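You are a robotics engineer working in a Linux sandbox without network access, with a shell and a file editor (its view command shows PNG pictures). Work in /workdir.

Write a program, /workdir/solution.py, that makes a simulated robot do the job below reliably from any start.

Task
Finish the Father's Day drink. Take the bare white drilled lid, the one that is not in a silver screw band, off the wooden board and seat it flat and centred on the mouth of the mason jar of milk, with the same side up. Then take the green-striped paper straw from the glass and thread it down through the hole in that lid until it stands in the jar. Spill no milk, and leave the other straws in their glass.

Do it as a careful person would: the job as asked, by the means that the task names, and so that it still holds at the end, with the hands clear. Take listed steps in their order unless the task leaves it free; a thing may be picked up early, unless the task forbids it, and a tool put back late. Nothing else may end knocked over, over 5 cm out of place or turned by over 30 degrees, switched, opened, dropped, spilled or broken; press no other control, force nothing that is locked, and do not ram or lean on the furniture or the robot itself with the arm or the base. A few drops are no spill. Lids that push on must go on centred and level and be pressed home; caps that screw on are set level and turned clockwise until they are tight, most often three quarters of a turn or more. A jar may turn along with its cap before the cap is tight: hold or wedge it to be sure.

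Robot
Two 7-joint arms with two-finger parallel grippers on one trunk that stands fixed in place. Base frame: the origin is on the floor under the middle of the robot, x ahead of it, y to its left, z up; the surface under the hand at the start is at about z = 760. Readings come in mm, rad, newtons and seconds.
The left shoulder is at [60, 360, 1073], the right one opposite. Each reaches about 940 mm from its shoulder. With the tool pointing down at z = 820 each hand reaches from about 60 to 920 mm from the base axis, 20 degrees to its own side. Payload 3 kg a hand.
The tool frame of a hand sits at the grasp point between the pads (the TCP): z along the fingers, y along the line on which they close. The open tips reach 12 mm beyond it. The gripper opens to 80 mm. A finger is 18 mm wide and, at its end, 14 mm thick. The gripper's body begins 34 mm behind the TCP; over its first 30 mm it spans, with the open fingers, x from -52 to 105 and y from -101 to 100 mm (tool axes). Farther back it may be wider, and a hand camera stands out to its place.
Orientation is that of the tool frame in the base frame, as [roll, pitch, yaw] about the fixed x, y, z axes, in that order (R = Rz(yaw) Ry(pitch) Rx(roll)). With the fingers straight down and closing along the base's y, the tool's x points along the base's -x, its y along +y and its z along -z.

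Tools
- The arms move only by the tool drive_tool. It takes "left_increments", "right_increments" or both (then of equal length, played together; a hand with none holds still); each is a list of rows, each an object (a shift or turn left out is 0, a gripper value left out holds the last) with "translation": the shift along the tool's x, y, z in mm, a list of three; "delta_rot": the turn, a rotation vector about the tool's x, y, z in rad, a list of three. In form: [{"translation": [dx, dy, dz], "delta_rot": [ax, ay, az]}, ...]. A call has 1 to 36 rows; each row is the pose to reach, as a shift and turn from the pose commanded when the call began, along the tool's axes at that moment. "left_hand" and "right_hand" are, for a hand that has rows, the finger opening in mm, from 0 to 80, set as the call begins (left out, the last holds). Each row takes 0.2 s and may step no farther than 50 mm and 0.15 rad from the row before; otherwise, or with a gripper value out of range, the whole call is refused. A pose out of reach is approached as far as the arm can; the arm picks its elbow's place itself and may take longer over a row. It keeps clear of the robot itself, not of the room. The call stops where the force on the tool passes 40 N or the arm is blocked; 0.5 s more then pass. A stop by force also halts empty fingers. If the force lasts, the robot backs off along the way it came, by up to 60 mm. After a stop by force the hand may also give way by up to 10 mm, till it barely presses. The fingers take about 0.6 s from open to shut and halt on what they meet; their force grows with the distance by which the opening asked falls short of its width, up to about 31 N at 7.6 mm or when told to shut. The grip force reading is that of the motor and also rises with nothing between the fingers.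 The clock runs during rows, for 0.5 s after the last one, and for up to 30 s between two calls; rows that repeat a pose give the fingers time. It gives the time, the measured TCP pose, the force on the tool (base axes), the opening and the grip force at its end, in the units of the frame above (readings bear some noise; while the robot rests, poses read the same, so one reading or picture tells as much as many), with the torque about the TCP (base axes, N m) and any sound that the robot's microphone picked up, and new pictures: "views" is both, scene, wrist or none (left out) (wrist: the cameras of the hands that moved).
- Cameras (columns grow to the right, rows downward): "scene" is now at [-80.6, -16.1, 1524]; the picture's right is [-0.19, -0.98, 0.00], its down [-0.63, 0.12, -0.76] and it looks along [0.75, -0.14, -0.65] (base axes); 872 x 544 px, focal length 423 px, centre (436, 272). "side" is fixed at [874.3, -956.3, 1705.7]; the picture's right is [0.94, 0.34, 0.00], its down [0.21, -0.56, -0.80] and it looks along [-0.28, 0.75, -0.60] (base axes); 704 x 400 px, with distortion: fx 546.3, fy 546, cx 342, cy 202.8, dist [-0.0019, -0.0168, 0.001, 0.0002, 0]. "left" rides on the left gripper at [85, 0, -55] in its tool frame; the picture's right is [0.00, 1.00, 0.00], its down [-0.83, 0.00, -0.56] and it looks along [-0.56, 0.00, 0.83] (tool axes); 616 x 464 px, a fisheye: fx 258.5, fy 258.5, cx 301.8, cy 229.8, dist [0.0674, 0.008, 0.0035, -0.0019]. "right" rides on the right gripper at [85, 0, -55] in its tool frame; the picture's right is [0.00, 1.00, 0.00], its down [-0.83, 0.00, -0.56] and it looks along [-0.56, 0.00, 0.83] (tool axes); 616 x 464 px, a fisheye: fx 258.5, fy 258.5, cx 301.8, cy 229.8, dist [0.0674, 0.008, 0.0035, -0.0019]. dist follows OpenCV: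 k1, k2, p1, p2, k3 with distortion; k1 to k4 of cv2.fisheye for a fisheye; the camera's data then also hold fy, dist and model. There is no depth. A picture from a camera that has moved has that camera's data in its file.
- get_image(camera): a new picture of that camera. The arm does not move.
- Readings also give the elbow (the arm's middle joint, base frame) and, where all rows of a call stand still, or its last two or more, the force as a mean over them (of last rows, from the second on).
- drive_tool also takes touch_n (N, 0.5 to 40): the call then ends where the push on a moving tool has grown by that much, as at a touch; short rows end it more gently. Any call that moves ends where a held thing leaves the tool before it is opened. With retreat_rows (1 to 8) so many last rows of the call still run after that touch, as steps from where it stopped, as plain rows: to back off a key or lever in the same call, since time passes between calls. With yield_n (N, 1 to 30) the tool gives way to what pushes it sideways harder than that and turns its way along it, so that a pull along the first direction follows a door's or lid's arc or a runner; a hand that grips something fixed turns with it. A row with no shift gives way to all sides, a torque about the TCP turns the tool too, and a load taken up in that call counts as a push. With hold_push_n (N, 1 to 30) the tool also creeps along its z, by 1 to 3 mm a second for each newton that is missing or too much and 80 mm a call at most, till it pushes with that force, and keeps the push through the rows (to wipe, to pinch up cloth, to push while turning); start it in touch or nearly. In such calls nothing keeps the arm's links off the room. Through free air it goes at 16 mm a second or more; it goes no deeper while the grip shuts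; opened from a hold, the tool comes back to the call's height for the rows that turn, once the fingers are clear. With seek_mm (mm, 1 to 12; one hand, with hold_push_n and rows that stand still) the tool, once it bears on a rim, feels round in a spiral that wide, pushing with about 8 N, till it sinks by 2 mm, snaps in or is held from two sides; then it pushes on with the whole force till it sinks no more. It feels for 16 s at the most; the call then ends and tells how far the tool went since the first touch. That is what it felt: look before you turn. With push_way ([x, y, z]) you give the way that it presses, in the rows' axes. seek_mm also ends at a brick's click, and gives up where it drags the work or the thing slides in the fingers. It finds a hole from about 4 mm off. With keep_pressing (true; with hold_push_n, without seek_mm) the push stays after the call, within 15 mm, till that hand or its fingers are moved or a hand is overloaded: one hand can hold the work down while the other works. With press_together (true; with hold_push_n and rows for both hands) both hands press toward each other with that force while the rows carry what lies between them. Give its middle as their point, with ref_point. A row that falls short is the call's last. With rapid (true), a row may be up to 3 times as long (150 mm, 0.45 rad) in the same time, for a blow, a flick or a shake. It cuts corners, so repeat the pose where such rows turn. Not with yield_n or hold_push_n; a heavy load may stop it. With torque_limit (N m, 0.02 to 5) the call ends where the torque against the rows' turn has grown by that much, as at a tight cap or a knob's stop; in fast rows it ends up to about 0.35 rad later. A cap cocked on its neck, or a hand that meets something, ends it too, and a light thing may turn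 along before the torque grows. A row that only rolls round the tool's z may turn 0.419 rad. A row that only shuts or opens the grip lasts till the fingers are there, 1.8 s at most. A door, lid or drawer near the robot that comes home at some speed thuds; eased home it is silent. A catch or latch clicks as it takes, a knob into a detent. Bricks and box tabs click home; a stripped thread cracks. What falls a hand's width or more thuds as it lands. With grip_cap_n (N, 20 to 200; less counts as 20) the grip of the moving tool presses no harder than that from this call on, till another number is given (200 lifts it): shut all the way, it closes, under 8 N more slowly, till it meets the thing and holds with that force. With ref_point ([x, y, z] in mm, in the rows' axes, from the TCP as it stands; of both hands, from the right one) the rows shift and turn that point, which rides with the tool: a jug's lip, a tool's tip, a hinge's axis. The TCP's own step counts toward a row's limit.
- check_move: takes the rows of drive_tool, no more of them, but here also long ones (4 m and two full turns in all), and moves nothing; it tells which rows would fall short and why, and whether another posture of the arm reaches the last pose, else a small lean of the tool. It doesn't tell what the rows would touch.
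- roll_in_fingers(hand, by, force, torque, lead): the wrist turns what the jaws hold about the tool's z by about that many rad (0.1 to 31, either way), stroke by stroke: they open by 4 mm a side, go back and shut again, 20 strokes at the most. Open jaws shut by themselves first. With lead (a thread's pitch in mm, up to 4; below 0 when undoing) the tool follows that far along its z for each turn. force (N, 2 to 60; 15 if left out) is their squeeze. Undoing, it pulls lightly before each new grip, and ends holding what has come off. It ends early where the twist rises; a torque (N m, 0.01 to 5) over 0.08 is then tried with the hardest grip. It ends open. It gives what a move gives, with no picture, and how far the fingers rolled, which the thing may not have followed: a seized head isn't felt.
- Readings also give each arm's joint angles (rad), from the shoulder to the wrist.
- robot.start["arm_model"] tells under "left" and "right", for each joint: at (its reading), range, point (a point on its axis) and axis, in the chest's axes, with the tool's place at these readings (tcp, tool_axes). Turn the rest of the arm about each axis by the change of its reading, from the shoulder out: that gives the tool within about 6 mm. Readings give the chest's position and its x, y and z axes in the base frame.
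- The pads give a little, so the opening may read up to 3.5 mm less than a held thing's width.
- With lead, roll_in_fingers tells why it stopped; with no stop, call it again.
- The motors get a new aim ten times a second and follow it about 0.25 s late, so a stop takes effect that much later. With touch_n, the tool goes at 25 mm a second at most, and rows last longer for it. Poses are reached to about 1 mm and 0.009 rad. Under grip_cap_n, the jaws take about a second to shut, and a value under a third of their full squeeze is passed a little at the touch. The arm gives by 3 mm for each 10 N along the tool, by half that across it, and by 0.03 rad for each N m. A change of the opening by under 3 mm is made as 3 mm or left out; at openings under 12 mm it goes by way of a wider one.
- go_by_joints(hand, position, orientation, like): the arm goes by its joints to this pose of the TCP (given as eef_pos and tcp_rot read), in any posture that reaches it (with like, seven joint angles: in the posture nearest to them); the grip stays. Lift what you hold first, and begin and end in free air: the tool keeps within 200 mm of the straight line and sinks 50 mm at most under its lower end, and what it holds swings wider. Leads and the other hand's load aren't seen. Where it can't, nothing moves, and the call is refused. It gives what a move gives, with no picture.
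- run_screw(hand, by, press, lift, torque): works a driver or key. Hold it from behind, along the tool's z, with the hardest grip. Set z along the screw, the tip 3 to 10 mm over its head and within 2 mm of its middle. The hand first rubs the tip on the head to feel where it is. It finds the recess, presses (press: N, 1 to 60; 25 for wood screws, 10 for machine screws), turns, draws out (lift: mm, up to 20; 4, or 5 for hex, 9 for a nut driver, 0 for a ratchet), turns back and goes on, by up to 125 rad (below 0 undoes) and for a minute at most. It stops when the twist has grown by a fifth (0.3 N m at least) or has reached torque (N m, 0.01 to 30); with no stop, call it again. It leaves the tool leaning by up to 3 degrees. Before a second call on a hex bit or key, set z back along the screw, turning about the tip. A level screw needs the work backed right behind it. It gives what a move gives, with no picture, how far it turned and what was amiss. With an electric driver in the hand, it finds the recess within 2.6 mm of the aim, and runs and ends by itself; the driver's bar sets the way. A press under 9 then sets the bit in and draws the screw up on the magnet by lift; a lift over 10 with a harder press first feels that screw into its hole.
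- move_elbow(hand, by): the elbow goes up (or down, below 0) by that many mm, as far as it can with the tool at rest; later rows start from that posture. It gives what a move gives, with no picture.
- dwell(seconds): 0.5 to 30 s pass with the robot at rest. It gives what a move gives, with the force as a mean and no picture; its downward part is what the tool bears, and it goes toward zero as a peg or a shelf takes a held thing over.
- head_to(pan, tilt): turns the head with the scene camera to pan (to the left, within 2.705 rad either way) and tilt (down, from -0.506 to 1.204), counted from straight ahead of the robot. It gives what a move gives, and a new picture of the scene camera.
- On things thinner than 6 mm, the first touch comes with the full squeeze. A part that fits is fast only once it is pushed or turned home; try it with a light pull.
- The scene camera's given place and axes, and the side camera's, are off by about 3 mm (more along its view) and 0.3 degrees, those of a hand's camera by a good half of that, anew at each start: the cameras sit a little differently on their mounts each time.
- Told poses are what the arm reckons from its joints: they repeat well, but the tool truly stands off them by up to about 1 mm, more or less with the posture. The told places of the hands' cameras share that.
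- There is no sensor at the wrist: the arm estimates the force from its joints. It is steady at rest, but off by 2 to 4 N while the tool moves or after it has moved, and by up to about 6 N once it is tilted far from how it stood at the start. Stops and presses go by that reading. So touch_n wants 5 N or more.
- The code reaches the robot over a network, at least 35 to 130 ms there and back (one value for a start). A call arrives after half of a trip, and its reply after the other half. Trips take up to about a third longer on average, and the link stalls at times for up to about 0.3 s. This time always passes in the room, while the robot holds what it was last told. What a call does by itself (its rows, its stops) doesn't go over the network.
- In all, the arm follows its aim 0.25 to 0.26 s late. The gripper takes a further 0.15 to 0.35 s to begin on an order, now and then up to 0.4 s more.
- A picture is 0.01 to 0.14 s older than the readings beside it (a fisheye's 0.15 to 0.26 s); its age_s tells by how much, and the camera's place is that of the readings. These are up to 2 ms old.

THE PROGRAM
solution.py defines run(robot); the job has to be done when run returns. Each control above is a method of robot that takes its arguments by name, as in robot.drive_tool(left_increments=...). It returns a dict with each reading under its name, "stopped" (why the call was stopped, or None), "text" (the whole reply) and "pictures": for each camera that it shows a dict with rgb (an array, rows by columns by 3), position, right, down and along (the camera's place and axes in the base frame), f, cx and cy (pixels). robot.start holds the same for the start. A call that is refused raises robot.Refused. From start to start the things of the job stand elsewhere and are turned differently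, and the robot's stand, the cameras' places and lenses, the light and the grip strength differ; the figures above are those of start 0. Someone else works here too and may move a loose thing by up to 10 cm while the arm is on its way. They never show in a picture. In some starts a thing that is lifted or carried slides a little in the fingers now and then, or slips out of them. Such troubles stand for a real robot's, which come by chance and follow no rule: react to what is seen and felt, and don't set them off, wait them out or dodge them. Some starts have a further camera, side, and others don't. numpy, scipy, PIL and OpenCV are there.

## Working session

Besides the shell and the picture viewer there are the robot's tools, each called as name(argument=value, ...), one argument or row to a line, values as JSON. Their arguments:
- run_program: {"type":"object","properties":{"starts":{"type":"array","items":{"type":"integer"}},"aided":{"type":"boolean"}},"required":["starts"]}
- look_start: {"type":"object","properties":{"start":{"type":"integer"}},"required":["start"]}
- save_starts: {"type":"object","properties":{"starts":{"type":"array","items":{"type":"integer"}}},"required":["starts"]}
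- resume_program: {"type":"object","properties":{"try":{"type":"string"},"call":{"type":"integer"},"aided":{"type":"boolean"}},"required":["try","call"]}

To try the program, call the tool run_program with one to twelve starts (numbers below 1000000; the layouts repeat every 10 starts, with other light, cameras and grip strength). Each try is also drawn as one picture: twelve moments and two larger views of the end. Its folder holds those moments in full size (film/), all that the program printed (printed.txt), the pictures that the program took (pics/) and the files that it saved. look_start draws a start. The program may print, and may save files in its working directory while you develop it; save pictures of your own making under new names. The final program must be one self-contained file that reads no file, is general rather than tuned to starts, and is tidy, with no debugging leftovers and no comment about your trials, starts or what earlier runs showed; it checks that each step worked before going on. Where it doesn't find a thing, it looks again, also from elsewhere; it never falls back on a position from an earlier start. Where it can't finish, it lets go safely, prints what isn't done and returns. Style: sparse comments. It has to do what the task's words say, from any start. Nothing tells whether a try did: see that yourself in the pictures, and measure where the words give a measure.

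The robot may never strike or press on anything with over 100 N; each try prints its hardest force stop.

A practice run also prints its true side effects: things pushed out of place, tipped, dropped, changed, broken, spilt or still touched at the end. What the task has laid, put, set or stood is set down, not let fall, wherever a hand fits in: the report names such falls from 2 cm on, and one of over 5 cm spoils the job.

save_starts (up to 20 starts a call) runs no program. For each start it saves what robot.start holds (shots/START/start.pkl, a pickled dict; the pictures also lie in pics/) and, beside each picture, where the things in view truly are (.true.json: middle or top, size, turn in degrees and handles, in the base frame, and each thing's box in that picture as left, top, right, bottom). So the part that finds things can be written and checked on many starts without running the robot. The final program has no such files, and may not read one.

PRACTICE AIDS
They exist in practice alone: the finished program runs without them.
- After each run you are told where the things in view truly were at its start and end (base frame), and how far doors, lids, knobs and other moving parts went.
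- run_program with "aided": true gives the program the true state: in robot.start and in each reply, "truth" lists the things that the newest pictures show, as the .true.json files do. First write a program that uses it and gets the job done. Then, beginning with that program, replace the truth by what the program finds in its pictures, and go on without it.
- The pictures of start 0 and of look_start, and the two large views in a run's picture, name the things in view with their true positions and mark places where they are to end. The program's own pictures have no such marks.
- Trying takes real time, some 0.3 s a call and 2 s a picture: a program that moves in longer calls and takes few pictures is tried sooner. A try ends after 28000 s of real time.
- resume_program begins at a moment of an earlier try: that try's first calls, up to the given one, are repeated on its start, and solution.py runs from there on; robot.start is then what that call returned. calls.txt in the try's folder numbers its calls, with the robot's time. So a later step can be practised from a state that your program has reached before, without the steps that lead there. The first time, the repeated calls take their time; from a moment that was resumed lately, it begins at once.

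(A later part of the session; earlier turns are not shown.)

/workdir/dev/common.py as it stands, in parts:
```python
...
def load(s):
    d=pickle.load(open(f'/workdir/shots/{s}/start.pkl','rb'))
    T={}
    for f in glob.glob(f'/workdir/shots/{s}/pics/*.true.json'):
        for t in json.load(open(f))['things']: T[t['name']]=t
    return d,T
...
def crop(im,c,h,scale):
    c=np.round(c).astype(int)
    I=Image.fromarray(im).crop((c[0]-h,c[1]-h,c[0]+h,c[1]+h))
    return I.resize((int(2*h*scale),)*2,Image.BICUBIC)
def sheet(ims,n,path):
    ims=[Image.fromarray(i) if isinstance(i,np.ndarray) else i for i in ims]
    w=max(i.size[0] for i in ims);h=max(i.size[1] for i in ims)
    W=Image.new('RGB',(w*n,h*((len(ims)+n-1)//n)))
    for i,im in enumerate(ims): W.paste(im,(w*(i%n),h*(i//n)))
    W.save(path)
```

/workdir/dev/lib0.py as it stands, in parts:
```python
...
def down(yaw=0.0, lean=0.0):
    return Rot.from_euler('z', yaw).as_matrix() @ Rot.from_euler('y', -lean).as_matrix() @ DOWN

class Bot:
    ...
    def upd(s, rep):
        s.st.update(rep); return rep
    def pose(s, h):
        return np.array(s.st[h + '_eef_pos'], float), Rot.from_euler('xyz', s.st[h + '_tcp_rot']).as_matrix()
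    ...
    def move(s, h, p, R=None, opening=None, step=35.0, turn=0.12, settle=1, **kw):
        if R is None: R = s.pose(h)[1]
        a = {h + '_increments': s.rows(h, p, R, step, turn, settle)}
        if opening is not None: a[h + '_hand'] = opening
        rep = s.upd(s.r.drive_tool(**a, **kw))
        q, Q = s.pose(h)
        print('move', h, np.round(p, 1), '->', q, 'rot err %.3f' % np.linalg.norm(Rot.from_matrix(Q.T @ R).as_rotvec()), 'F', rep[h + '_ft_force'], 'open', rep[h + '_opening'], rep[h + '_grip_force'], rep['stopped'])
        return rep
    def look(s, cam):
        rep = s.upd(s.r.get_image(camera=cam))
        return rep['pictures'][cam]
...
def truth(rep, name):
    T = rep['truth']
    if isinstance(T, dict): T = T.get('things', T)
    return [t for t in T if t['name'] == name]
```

View /tmp/a.png

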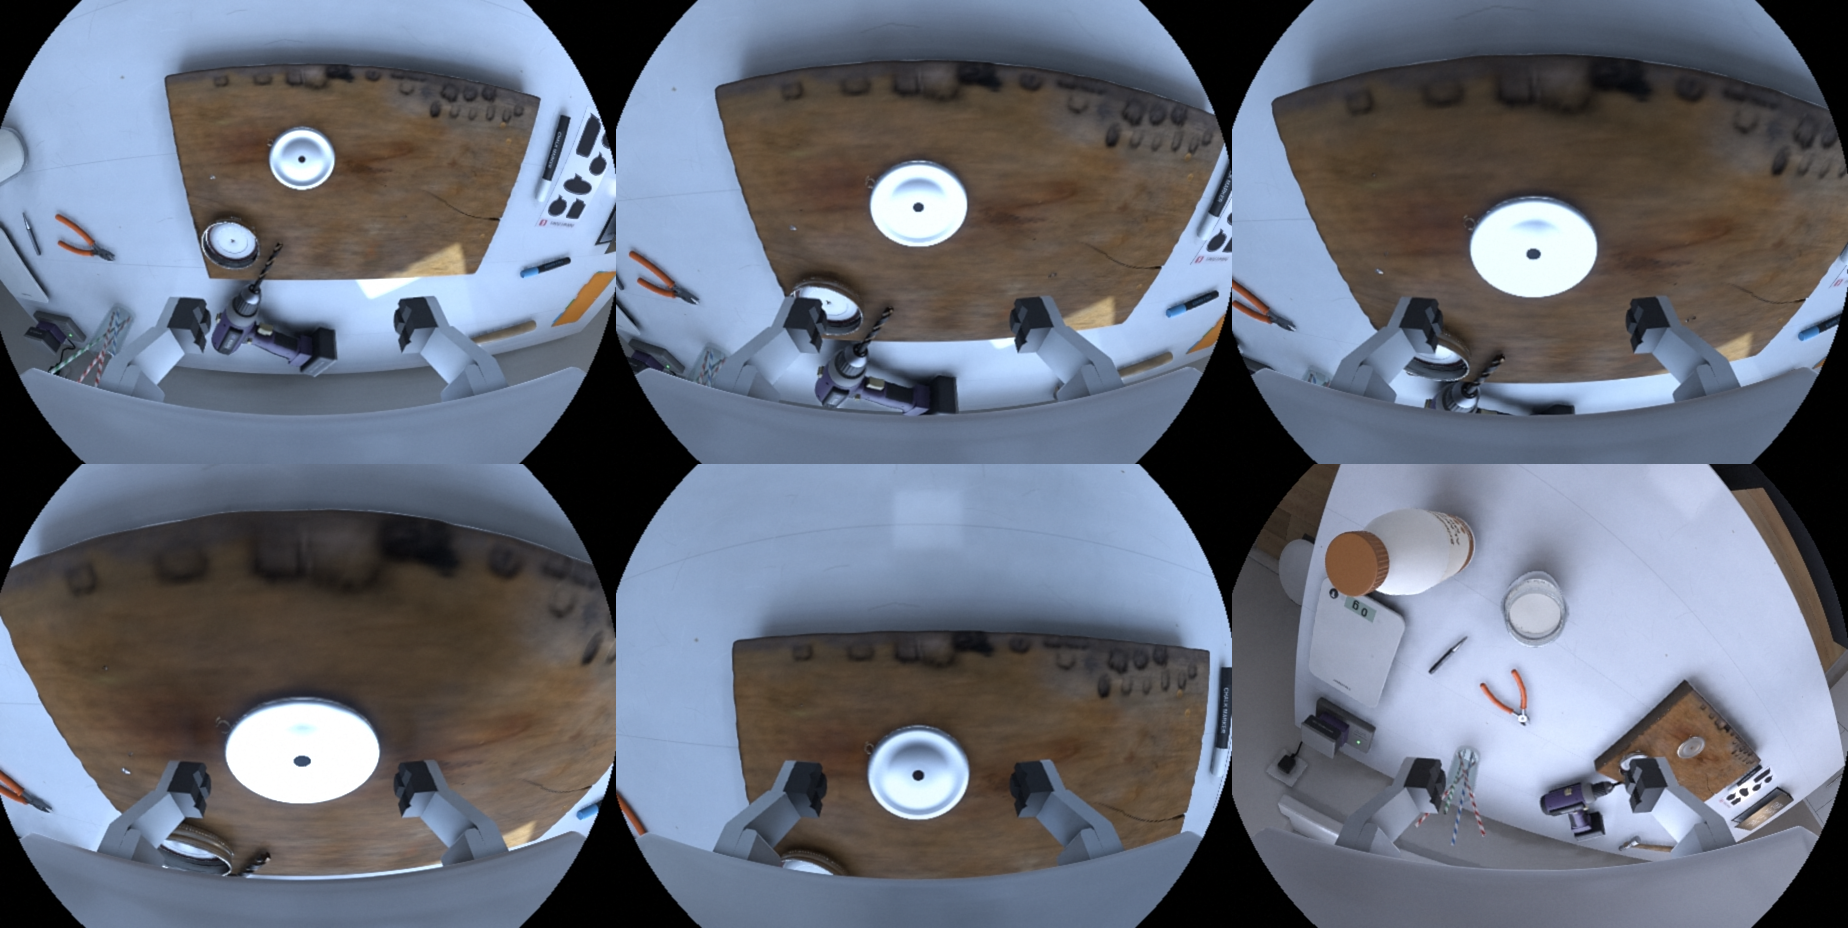

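View /tmp/b.png

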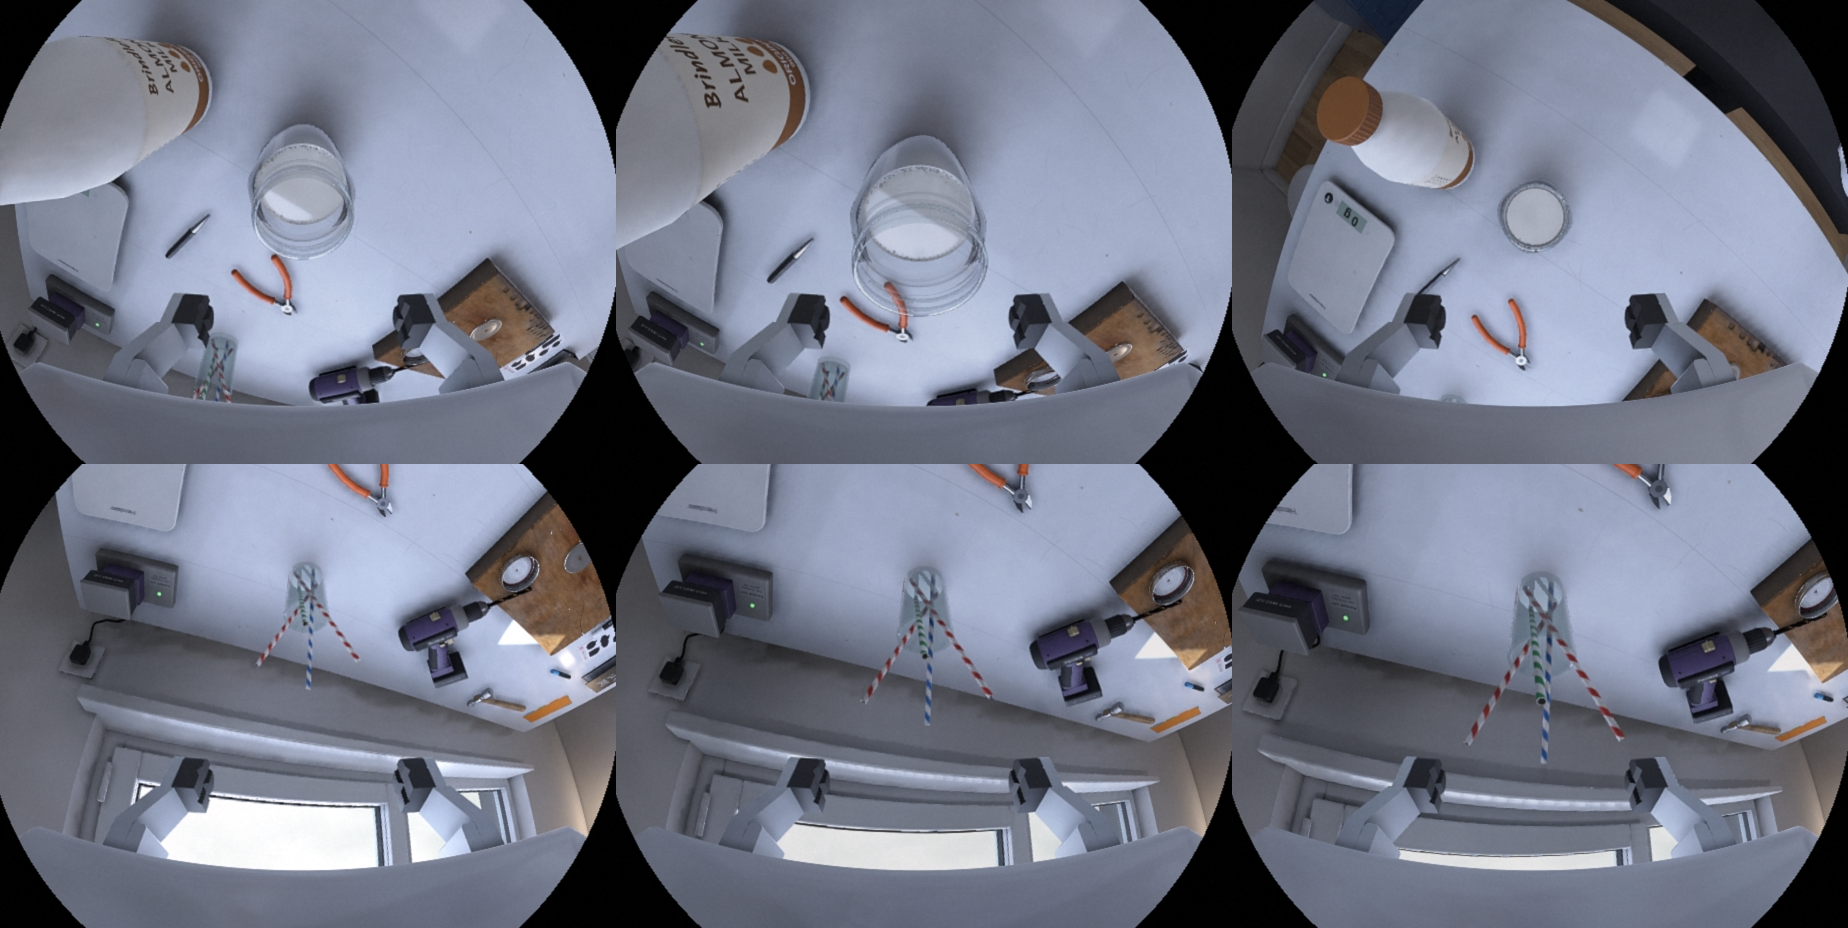

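```bash
cd /workdir/dev; cat >> common.py <<'EOF'
def pic(f):
    p=json.load(open(f.replace('.png','.json')))
    for k in ('position','right','down','along','dist'):
        if k in p: p[k]=np.array(p[k],float)
    p['rgb']=np.array(Image.open(f).convert('RGB'))
    return p
EOF
python3 -c "
from common import *
r='../runs/003_start1/pics/'
ims=[crop(pic(r+'015_left.png')['rgb'],(302,290),120,3.5),crop(pic(r+'025_right.png')['rgb'],(302,225),105,4),crop(pic(r+'027_right.png')['rgb'],(302,217),52,8),crop(pic(r+'036_right.png')['rgb'],(302,250),140,3)]
sheet(ims,2,'/tmp/a.png')
"
```

```text
(no output)
```

View /tmp/a.png

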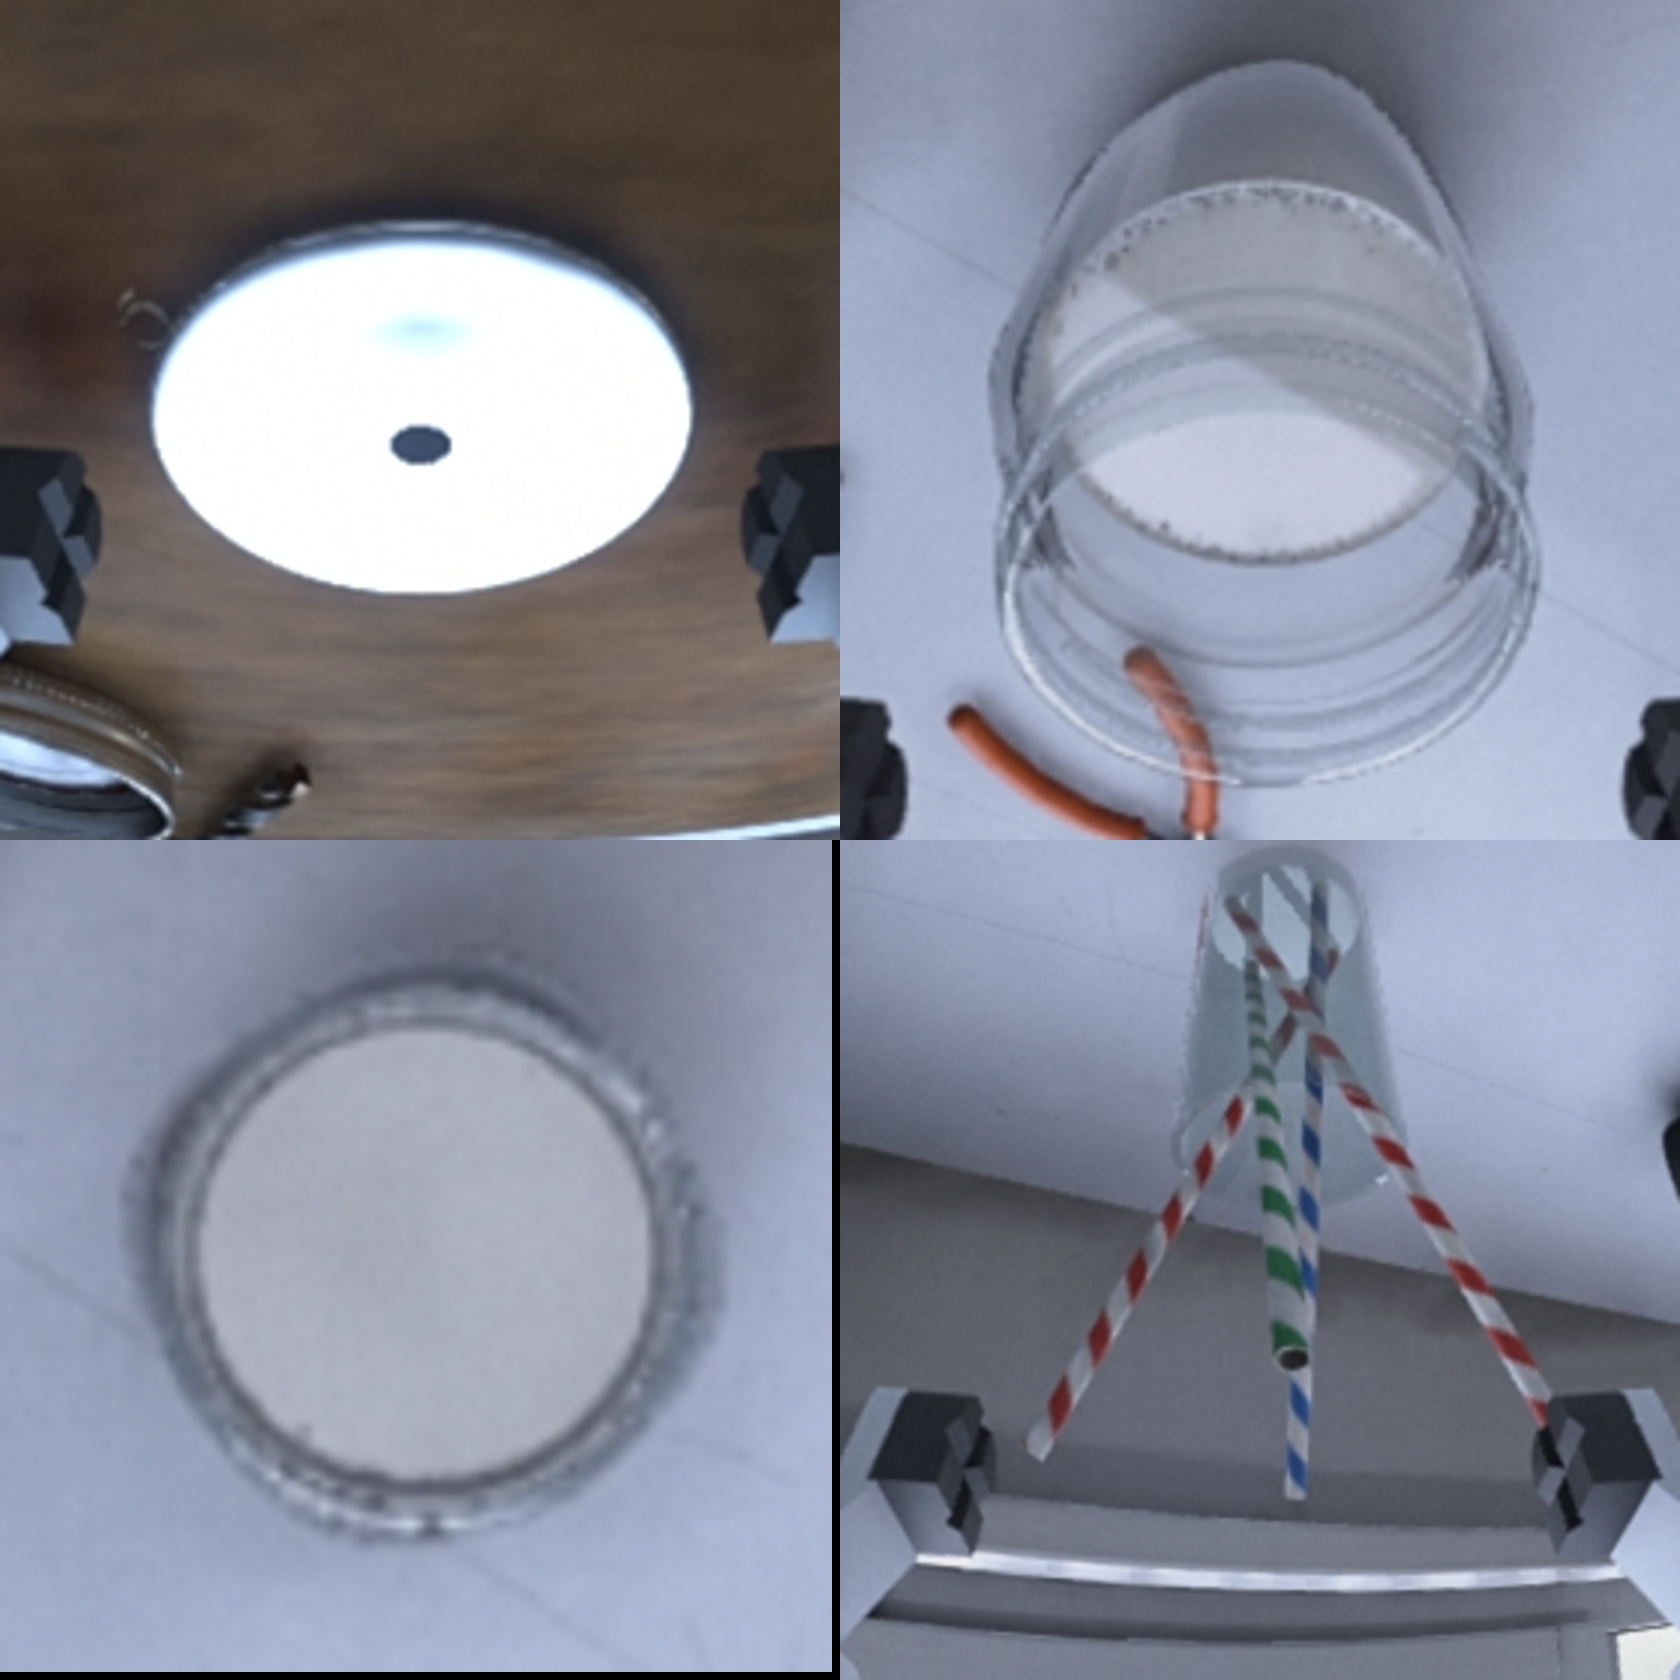

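```bash
cd /workdir; cat > dev/e2.py <<'EOF'
def show(b, *names):
    for n in names: print('   ', [(t['centre'], t['yaw'], t['tilt'], t['foot_top_z']) for t in truth(b.st, n)], n)
def run(robot):
    b = Bot(robot)
    lid = np.array(truth(b.st, 'drilled jar lid')[0]['centre']); jar = np.array(truth(b.st, 'mason jar')[0]['centre'])
    straw = np.array(truth(b.st, 'paper straw')[0]['centre'])
    b.move('right', [450, -480, 1150], down())
    R = down(-0.5)
    b.move('left', lid + [0, 0, 60], R)
    b.move('left', lid + [0, 0, 16], R)
    b.move('left', lid + [0, 0, 5], R, step=1.0, touch_n=5)
    p = b.pose('left')[0]
    b.upd(robot.dwell(seconds=0.5)); print(b.st['left_eef_pos'], b.st['left_ft_force'])
    z0 = p[2]
    b.move('left', [lid[0], lid[1], z0 + 3], R)
    b.move('left', [lid[0], lid[1], z0 + 0.7], R)
    b.move('left', b.pose('left')[0], R, opening=0, grip_cap_n=20, settle=6)
    b.look('left'); show(b, 'drilled jar lid')
    zg = b.pose('left')[0][2]
    b.move('left', [lid[0], lid[1], 950], R, step=20)
    b.look('left'); show(b, 'drilled jar lid')
    b.move('left', [jar[0], jar[1], 950], R, step=20)
    b.look('left'); show(b, 'drilled jar lid')
    zt = zg + 882 - 793
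    b.move('left', [jar[0], jar[1], zt + 8], R, step=20)
    b.move('left', [jar[0], jar[1], zt + 4], R, step=20)
    b.look('left'); show(b, 'drilled jar lid')
    b.move('left', [jar[0], jar[1], zt - 8], R, step=0.7, touch_n=5)
    b.look('left'); show(b, 'drilled jar lid', 'mason jar')
    b.move('left', b.pose('left')[0], R, opening=80, settle=3)
    b.look('left'); show(b, 'drilled jar lid', 'mason jar')
    b.move('left', [jar[0], jar[1], 960], R, step=20)
    b.look('left'); show(b, 'drilled jar lid', 'mason jar')
    b.move('left', [450, 300, 1100], down())
    ax = np.array([np.sin(.436) * np.cos(np.radians(-156)), np.sin(.436) * np.sin(np.radians(-156)), np.cos(.436)])
    top = straw + 98.5 * ax
    R = down(np.radians(24), 0.436)
    b.move('right', top + 120 * ax, R, opening=30)
    b.move('right', top + 25 * ax, R)
    b.move('right', top - 14 * ax, R, step=10); b.look('right'); show(b, 'paper straw')
    b.move('right', b.pose('right')[0], R, opening=0, grip_cap_n=20, settle=6); b.look('right'); show(b, 'paper straw')
    b.move('right', top + 130 * ax, R, step=10); b.look('right'); show(b, 'paper straw')
    R = down(0.3)
    b.move('right', [jar[0], jar[1], 886 + 183 + 30], R, step=20); b.look('right'); show(b, 'paper straw')
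    b.move('right', [jar[0], jar[1], 886 + 183 + 6], R, step=20); b.look('right'); show(b, 'paper straw')
    b.look('scene')
EOF
cat dev/lib0.py dev/e2.py > solution.py
```

```text
(no output)
```

run_program(
  starts=[0],
  aided=true,
)

```text
start 0: the program ran to its end; ended at 49 s after 36 calls; force stops 0; side effects: straw broken; jar was pushed out of place; jar is still touched; picture: runs/004_start0/film.png
truly, at the start (base frame, mm): drilled jar lid middle [550.0, 170.0, 795.0], turned -90.0 degrees; mason jar middle [461.0, -98.0, 821.0], turned -115.0 degrees; paper straw middle [852.0, -226.0, 858.0], turned -156.0 degrees; bottle cap middle [510.0, -430.0, 977.0], turned -105.0 degrees; original almond milk bottle middle [510.0, -430.0, 871.0], turned -105.0 degrees; screw band middle [653.0, 83.0, 801.0], turned -15.0 degrees; pine backing board middle [591.0, 240.0, 776.0], turned -90.0 degrees; pilot-holed jar lid middle [653.0, 83.0, 796.0], turned -15.0 degrees; clippers handle middle [663.0, -200.0, 765.0], turned to 20.0 degrees (shut 0.0, open 20.0)
truly, at the end (base frame, mm): drilled jar lid middle [550.0, 182.0, 795.0], turned -101.0 degrees; mason jar middle [449.0, 300.0, 1030.0], turned -85.0 degrees; paper straw middle [852.0, -224.0, 857.0], turned -127.0 degrees; bottle cap middle [510.0, -430.0, 977.0], turned -105.0 degrees; pine backing board middle [591.0, 240.0, 776.0], turned -90.0 degrees; screw band middle [653.0, 83.0, 801.0], turned -15.0 degrees; clippers handle middle [663.0, -200.0, 765.0], turned to 20.0 degrees (shut 0.0, open 20.0); pilot-holed jar lid middle [653.0, 83.0, 796.0], turned -15.0 degrees; original almond milk bottle middle [510.0, -430.0, 871.0], turned -105.0 degrees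; chalk marker middle [532.0, 531.0, 768.0], turned -86.0 degrees; wire clippers middle [699.0, -211.0, 765.0], turned 70.0 degrees; marker cap middle [582.0, 535.0, 768.0], turned -86.0 degrees; drill chuck middle [753.0, 94.0, 796.0], turned to -0.0 degrees (shut 0.0, open 360.0)
truly, parts that move: clippers handle turns from 0 (shut) to 20 (open) degrees: 20 at the start, 20 to 20 on the way, 20 at the end; kitchen scale tare button slides from 0 (shut) to 2 (open) mm: -0 at the start, -0 to -0 on the way, -0 at the end; drill chuck turns from 0 (shut) to 360 (open) degrees: -0 at the start, -0 to -0 on the way, -0 at the end; drill trigger slides from 0 (shut) to 7 (open) mm: -0 at the start, -0 to -0 on the way, -0 at the end; drill speed switch slides from 0 (shut) to 9 (open) mm: 0 at the start, 0 to 0 on the way, 0 at the end; drill direction switch slides from -4 (shut) to 4 (open) mm: 4 at the start, 4 to 4 on the way, 4 at the end
] rot err 0.003 F [0.5, -1.2, 1.4] open 0.0 8.5 None
    [([550.0, 182.0, 795.0], -101.0, 0, [793.0, 797.0])] drilled jar lid
    [([461.0, -98.0, 821.0], -115.0, 0, [760.0, 882.0])] mason jar
move left [461.  -97.9 888.6] -> [460.8 -98.1 888.8] rot err 0.006 F [-0.6, -0.3, 3.1] open 29.9 0.0 None
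    [([550.0, 182.0, 795.0], -101.0, 0, [793.0, 797.0])] drilled jar lid
    [([461.0, -98.0, 821.0], -114.0, 0, [760.0, 882.0])] mason jar
move left [461. -98. 960.] -> [460.7 -98.3 958.2] rot err 0.003 F [0.2, -0.6, -5.1] open 30.4 0.1 None
    [([550.0, 182.0, 795.0], -101.0, 0, [793.0, 797.0])] drilled jar lid
    [([461.0, -98.0, 891.0], -114.0, 0, [829.0, 952.0])] mason jar
move left [ 450  300 1100] -> [ 450.3  300.2 1099.9] rot err 0.002 F [-0.5, -1.3, -3.7] open 30.7 0.0 None
move right [ 767.7 -263.5 1056.1] -> [ 767.2 -263.6 1055.9] rot err 0.004 F [-1.4, 0.8, 0.6] open 29.9 0.1 None
move right [ 804.4 -247.2  969.9] -> [ 804.7 -247.9  970.4] rot err 0.008 F [-1.8, 0.1, -1.1] open 29.9 0.1 None
move right [ 819.4 -240.5  934.6] -> [ 819.3 -240.   933.9] rot err 0.008 F [-1.4, 0.5, 0.5] open 29.9 0.0 None
    [([852.0, -226.0, 858.0], -156.0, 25, [768.0, 949.0]), ([853.0, -193.0, 859.0], 110.0, 24, [768.0, 950.0]), ([887.0, -227.0, 859.0], -70.0, 24, [768.0, 950.0]), ([888.0, -194.0, 858.0], 24.0, 25, [768.0, 949.0])] paper straw
move right [ 819.3 -240.   933.9] -> [ 819.4 -239.8  935.1] rot err 0.003 F [-3.0, -0.6, 2.6] open 4.4 17.0 None
    [([853.0, -224.0, 858.0], -152.0, 25, [768.0, 949.0]), ([855.0, -192.0, 859.0], 110.0, 25, [768.0, 949.0]), ([886.0, -227.0, 859.0], -70.0, 25, [768.0, 950.0]), ([888.0, -194.0, 858.0], 24.0, 25, [768.0, 949.0])] paper straw
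move right [ 763.8 -265.2 1065.1] -> [ 801.5 -248.1  975.2] rot err 0.003 F [-1.4, 0.2, -0.5] open 0.0 24.2 stopped in row 5 (right hand): the held thing left the tool; the commanded pose is now the measured one
    [([852.0, -224.0, 857.0], -127.0, 27, [767.0, 946.0]), ([857.0, -191.0, 858.0], 111.0, 25, [768.0, 949.0]), ([885.0, -228.0, 858.0], -69.0, 25, [768.0, 949.0]), ([888.0, -194.0, 858.0], 24.0, 25, [768.0, 949.0])] paper straw
move right [ 461.  -98. 1099.] -> [ 461.1  -98.1 1099.2] rot err 0.005 F [1.1, -1.9, -0.5] open 0.0 24.1 None
    [([852.0, -224.0, 857.0], -127.0, 27, [767.0, 946.0])] paper straw
move right [ 461.  -98. 1075.] -> [ 461.3  -98.1 1075.4] rot err 0.008 F [0.4, -1.2, -1.3] open 0.0 24.4 None
    [([852.0, -224.0, 857.0], -127.0, 27, [767.0, 946.0])] paper straw
```

```bash
cd /workdir; cut -c1-250 runs/004_start0/printed.txt | head -40; cd dev; python3 -c "
from common import *
fs=sorted(glob.glob('../runs/004_start0/pics/*.png'))
fs=[f for f in fs if not f.split('/')[-1].startswith('000')]
print(fs)
sheet([Image.open(f) for f in fs[:6]],3,'/tmp/a.png')
sheet([crop(pic(f)['rgb'],(302,280),120,2.5) for f in fs[7:10]],3,'/tmp/b.png')
"
```

```text
move right [ 450 -480 1150] -> [ 449.3 -480.4 1149.3] rot err 0.003 F [-2.0, 0.5, -1.0] open 80.1 0.0 None
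move left [550. 170. 855.] -> [549.3 170.5 854.3] rot err 0.006 F [1.0, -1.1, 2.7] open 80.1 0.0 None
move left [550. 170. 811.] -> [549.9 170.2 811.1] rot err 0.007 F [0.3, -1.2, 1.6] open 80.1 0.0 None
move left [550. 170. 800.] -> [550.5 169.8 806. ] rot err 0.009 F [0.1, -1.1, 2.5] open 80.1 0.1 stopped in row 9 (left hand): the force on the tool changed by as much as was asked; the commanded pose now lies on the row's line, as far along as the t
[550.5, 169.8, 806.1] [-0.1, -1.2, 2.6]
move left [550. 170. 809.] -> [550.3 170.  808.7] rot err 0.006 F [0.6, -1.0, 0.3] open 80.1 0.0 None
move left [550.  170.  806.7] -> [549.8 170.1 807.2] rot err 0.006 F [0.1, -1.2, 0.9] open 80.1 0.0 None
move left [549.8 170.1 807.2] -> [549.8 170.  807.2] rot err 0.010 F [0.8, -1.0, 1.1] open 64.5 18.0 None
    [([542.0, 175.0, 795.0], -105.0, 0, [793.0, 797.0])] drilled jar lid
move left [550. 170. 950.] -> [549.  170.1 906.8] rot err 0.003 F [-0.2, -1.6, 0.1] open 46.8 0.0 stopped in row 6 (left hand): the held thing left the tool; the commanded pose is now the measured one
    [([550.0, 182.0, 795.0], -101.0, 0, [793.0, 797.0])] drilled jar lid
move left [461. -98. 950.] -> [461.2 -98.  949.8] rot err 0.004 F [1.4, 0.6, 1.9] open 0.0 8.8 None
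    [([550.0, 182.0, 795.0], -101.0, 0, [793.0, 797.0])] drilled jar lid
move left [461.  -98.  904.2] -> [461.5 -98.  904.3] rot err 0.010 F [0.2, -0.2, 1.4] open 0.0 8.5 None
move left [461.  -98.  900.2] -> [460.9 -97.7 900. ] rot err 0.004 F [0.4, -0.8, 1.4] open 0.0 9.1 None
    [([550.0, 182.0, 795.0], -101.0, 0, [793.0, 797.0])] drilled jar lid
move left [461.  -98.  888.2] -> [461.  -97.9 888.6] rot err 0.003 F [0.5, -1.2, 1.4] open 0.0 8.5 None
    [([550.0, 182.0, 795.0], -101.0, 0, [793.0, 797.0])] drilled jar lid
    [([461.0, -98.0, 821.0], -115.0, 0, [760.0, 882.0])] mason jar
move left [461.  -97.9 888.6] -> [460.8 -98.1 888.8] rot err 0.006 F [-0.6, -0.3, 3.1] open 29.9 0.0 None
    [([550.0, 182.0, 795.0], -101.0, 0, [793.0, 797.0])] drilled jar lid
    [([461.0, -98.0, 821.0], -114.0, 0, [760.0, 882.0])] mason jar
move left [461. -98. 960.] -> [460.7 -98.3 958.2] rot err 0.003 F [0.2, -0.6, -5.1] open 30.4 0.1 None
    [([550.0, 182.0, 795.0], -101.0, 0, [793.0, 797.0])] drilled jar lid
    [([461.0, -98.0, 891.0], -114.0, 0, [829.0, 952.0])] mason jar
move left [ 450  300 1100] -> [ 450.3  300.2 1099.9] rot err 0.002 F [-0.5, -1.3, -3.7] open 30.7 0.0 None
move right [ 767.7 -263.5 1056.1] -> [ 767.2 -263.6 1055.9] rot err 0.004 F [-1.4, 0.8, 0.6] open 29.9 0.1 None
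move right [ 804.4 -247.2  969.9] -> [ 804.7 -247.9  970.4] rot err 0.008 F [-1.8, 0.1, -1.1] open 29.9 0.1 None
move right [ 819.4 -240.5  934.6] -> [ 819.3 -240.   933.9] rot err 0.008 F [-1.4, 0.5, 0.5] open 29.9 0.0 None
    [([852.0, -226.0, 858.0], -156.0, 25, [768.0, 949.0]), ([853.0, -193.0, 859.0], 110.0, 24, [768.0, 950.0]), ([887.0, -227.0, 859.0], -70.0, 24, [768.0, 950.0]), ([888.0, -194.0, 858.0], 24.0, 25, [768.0, 949.0])] paper straw
move right [ 819.3 -240.   933.9] -> [ 819.4 -239.8  935.1] rot err 0.003 F [-3.0, -0.6, 2.6] open 4.4 17.0 None
    [([853.0, -224.0, 858.0], -152.0, 25, [768.0, 949.0]), ([855.0, -192.0, 859.0], 110.0, 25, [768.0, 949.0]), ([886.0, -227.0, 859.0], -70.0, 25, [768.0, 950.0]), ([888.0, -194.0, 858.0], 24.0, 25, [768.0, 949.0])] paper straw
move right [ 763.8 -265.2 1065.1] -> [ 801.5 -248.1  975.2] rot err 0.003 F [-1.4, 0.2, -0.5] open 0.0 24.2 stopped in row 5 (right hand): the held thing left the tool; the commanded pose is now the measured one
    [([852.0, -224.0, 857.0], -127.0, 27, [767.0, 946.0]), ([857.0, -191.0, 858.0], 111.0, 25, [768.0, 949.0]), ([885.0, -228.0, 858.0], -69.0, 25, [768.0, 949.0]), ([888.0, -194.0, 858.0], 24.0, 25, [768.0, 949.0])] paper straw
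move right [ 461.  -98. 1099.] -> [ 461.1  -98.1 1099.2] rot err 0.005 F [1.1, -1.9, -0.5] open 0.0 24.1 None
    [([852.0, -224.0, 857.0], -127.0, 27, [767.0, 946.0])] paper straw
move right [ 461.  -98. 1075.] -> [ 461.3  -98.1 1075.4] rot err 0.008 F [0.4, -1.2, -1.3] open 0.0 24.4 None
    [([852.0, -224.0, 857.0], -127.0, 27, [767.0, 946.0])] paper straw
['../runs/004_start0/pics/011_left.png', '../runs/004_start0/pics/013_left.png', '../runs/004_start0/pics/016_left.png', '../runs/004_start0/pics/019_left.png', '../runs/004_start0/pics/022_left.png', '../runs/004_start0/pics/024_left.png', '../runs/004_start0/pics/026_left.png', '../runs/004_start0/pics/033_right.png', '../runs/004_start0/pics/035_right.png', '../runs/004_start0/pics/037_right.png', '../runs/004_start0/pics/040_right.png', '../runs/004_start0/pics/042_right.png', '../runs/004_start0/pics/043_scene.png']
```

View /tmp/a.png

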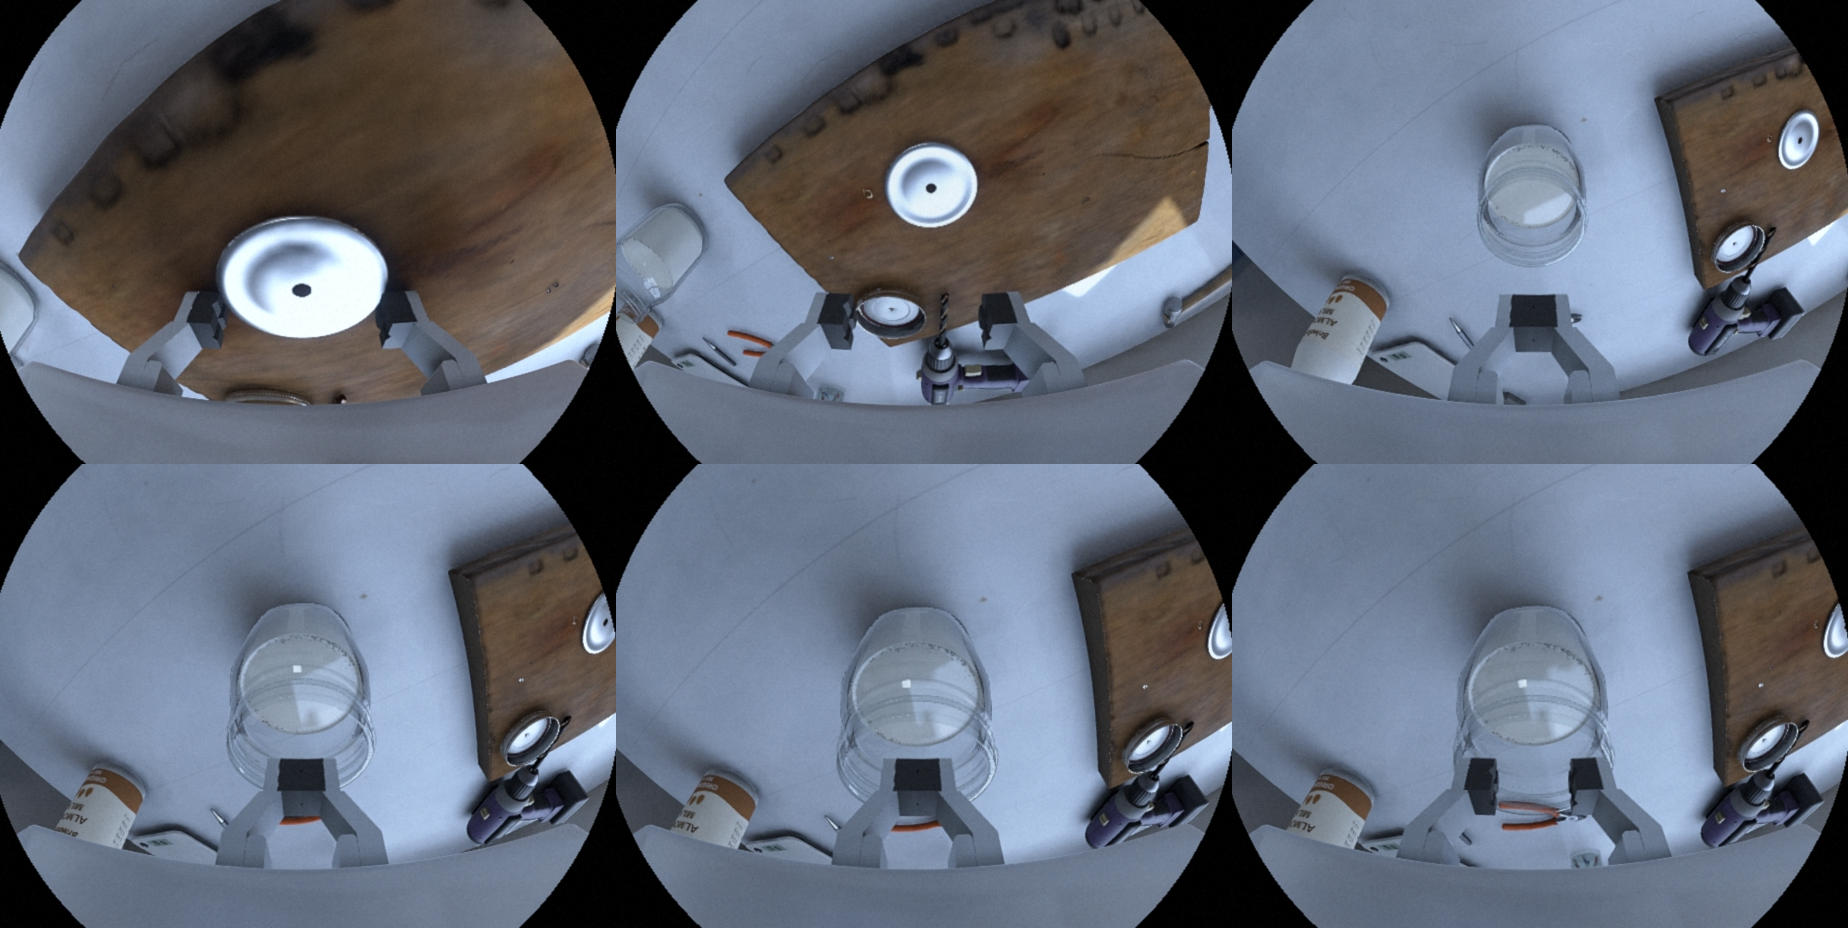

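View /tmp/b.png

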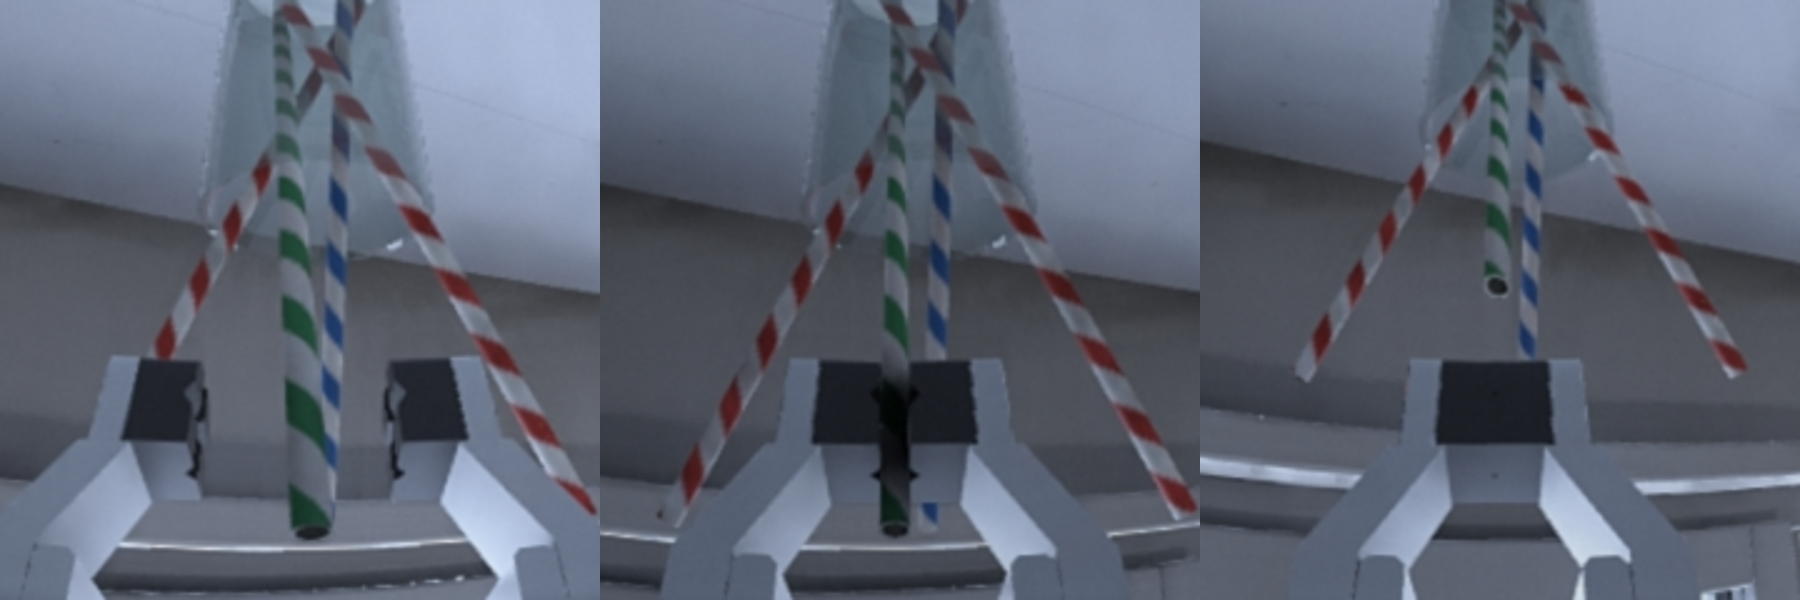

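```bash
cd /workdir; cat > dev/e3.py <<'EOF'
def show(b, *names):
    for n in names: print('   ', [(t['centre'], t['yaw'], t['tilt'], t['foot_top_z']) for t in truth(b.st, n)][:1], n)
def run(robot):
    b = Bot(robot)
    lid = np.array(truth(b.st, 'drilled jar lid')[0]['centre']); jar = np.array(truth(b.st, 'mason jar')[0]['centre'])
    straw = np.array(truth(b.st, 'paper straw')[0]['centre'])
    R = down(-0.5)
    b.move('left', lid + [0, 0, 60], R)
    b.move('left', lid + [0, 0, 16], R)
    b.move('left', lid + [0, 0, 5], R, step=1.0, touch_n=5)
    z0 = b.pose('left')[0][2]
    for op in (68, 67.5, 67, 66.5, 66, 65):
        print('=== lid opening', op)
        lid = np.array(truth(b.st, 'drilled jar lid')[0]['centre'])
        b.move('left', [lid[0], lid[1], z0 + 8], R)
        b.move('left', [lid[0], lid[1], z0 + 0.2], R, step=3, opening=73)
        b.move('left', b.pose('left')[0], R, opening=op, settle=6); show(b, 'drilled jar lid')
        p = b.pose('left')[0]
        b.move('left', p + [0, 0, 12], R, step=4); show(b, 'drilled jar lid')
        b.upd(robot.dwell(seconds=2)); show(b, 'drilled jar lid')
        b.move('left', p, R, step=4)
        b.move('left', b.pose('left')[0], R, opening=80, settle=4); show(b, 'drilled jar lid')
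    b.move('left', lid + [0, 0, 200], R)
    ax = np.array([np.sin(.436) * np.cos(np.radians(-156)), np.sin(.436) * np.sin(np.radians(-156)), np.cos(.436)])
    top = straw + 98.5 * ax
    R = down(np.radians(24), 0.436)
    b.move('right', top + 120 * ax, R, opening=20)
    b.move('right', top + 25 * ax, R)
    for op in (6.2, 5.8, 5.5, 5.2):
        print('=== straw opening', op)
        b.move('right', top - 14 * ax, R, step=10, opening=14)
        b.move('right', b.pose('right')[0], R, opening=op, settle=6); show(b, 'paper straw')
        b.move('right', top + 0 * ax, R, step=4); show(b, 'paper straw')
        b.upd(robot.dwell(seconds=2)); show(b, 'paper straw')
        b.move('right', top - 14 * ax, R, step=4)
        b.move('right', b.pose('right')[0], R, opening=14, settle=4); show(b, 'paper straw')
    b.move('right', top + 120 * ax, R)
EOF
cat dev/lib0.py dev/e3.py > solution.py
```

```text
(no output)
```

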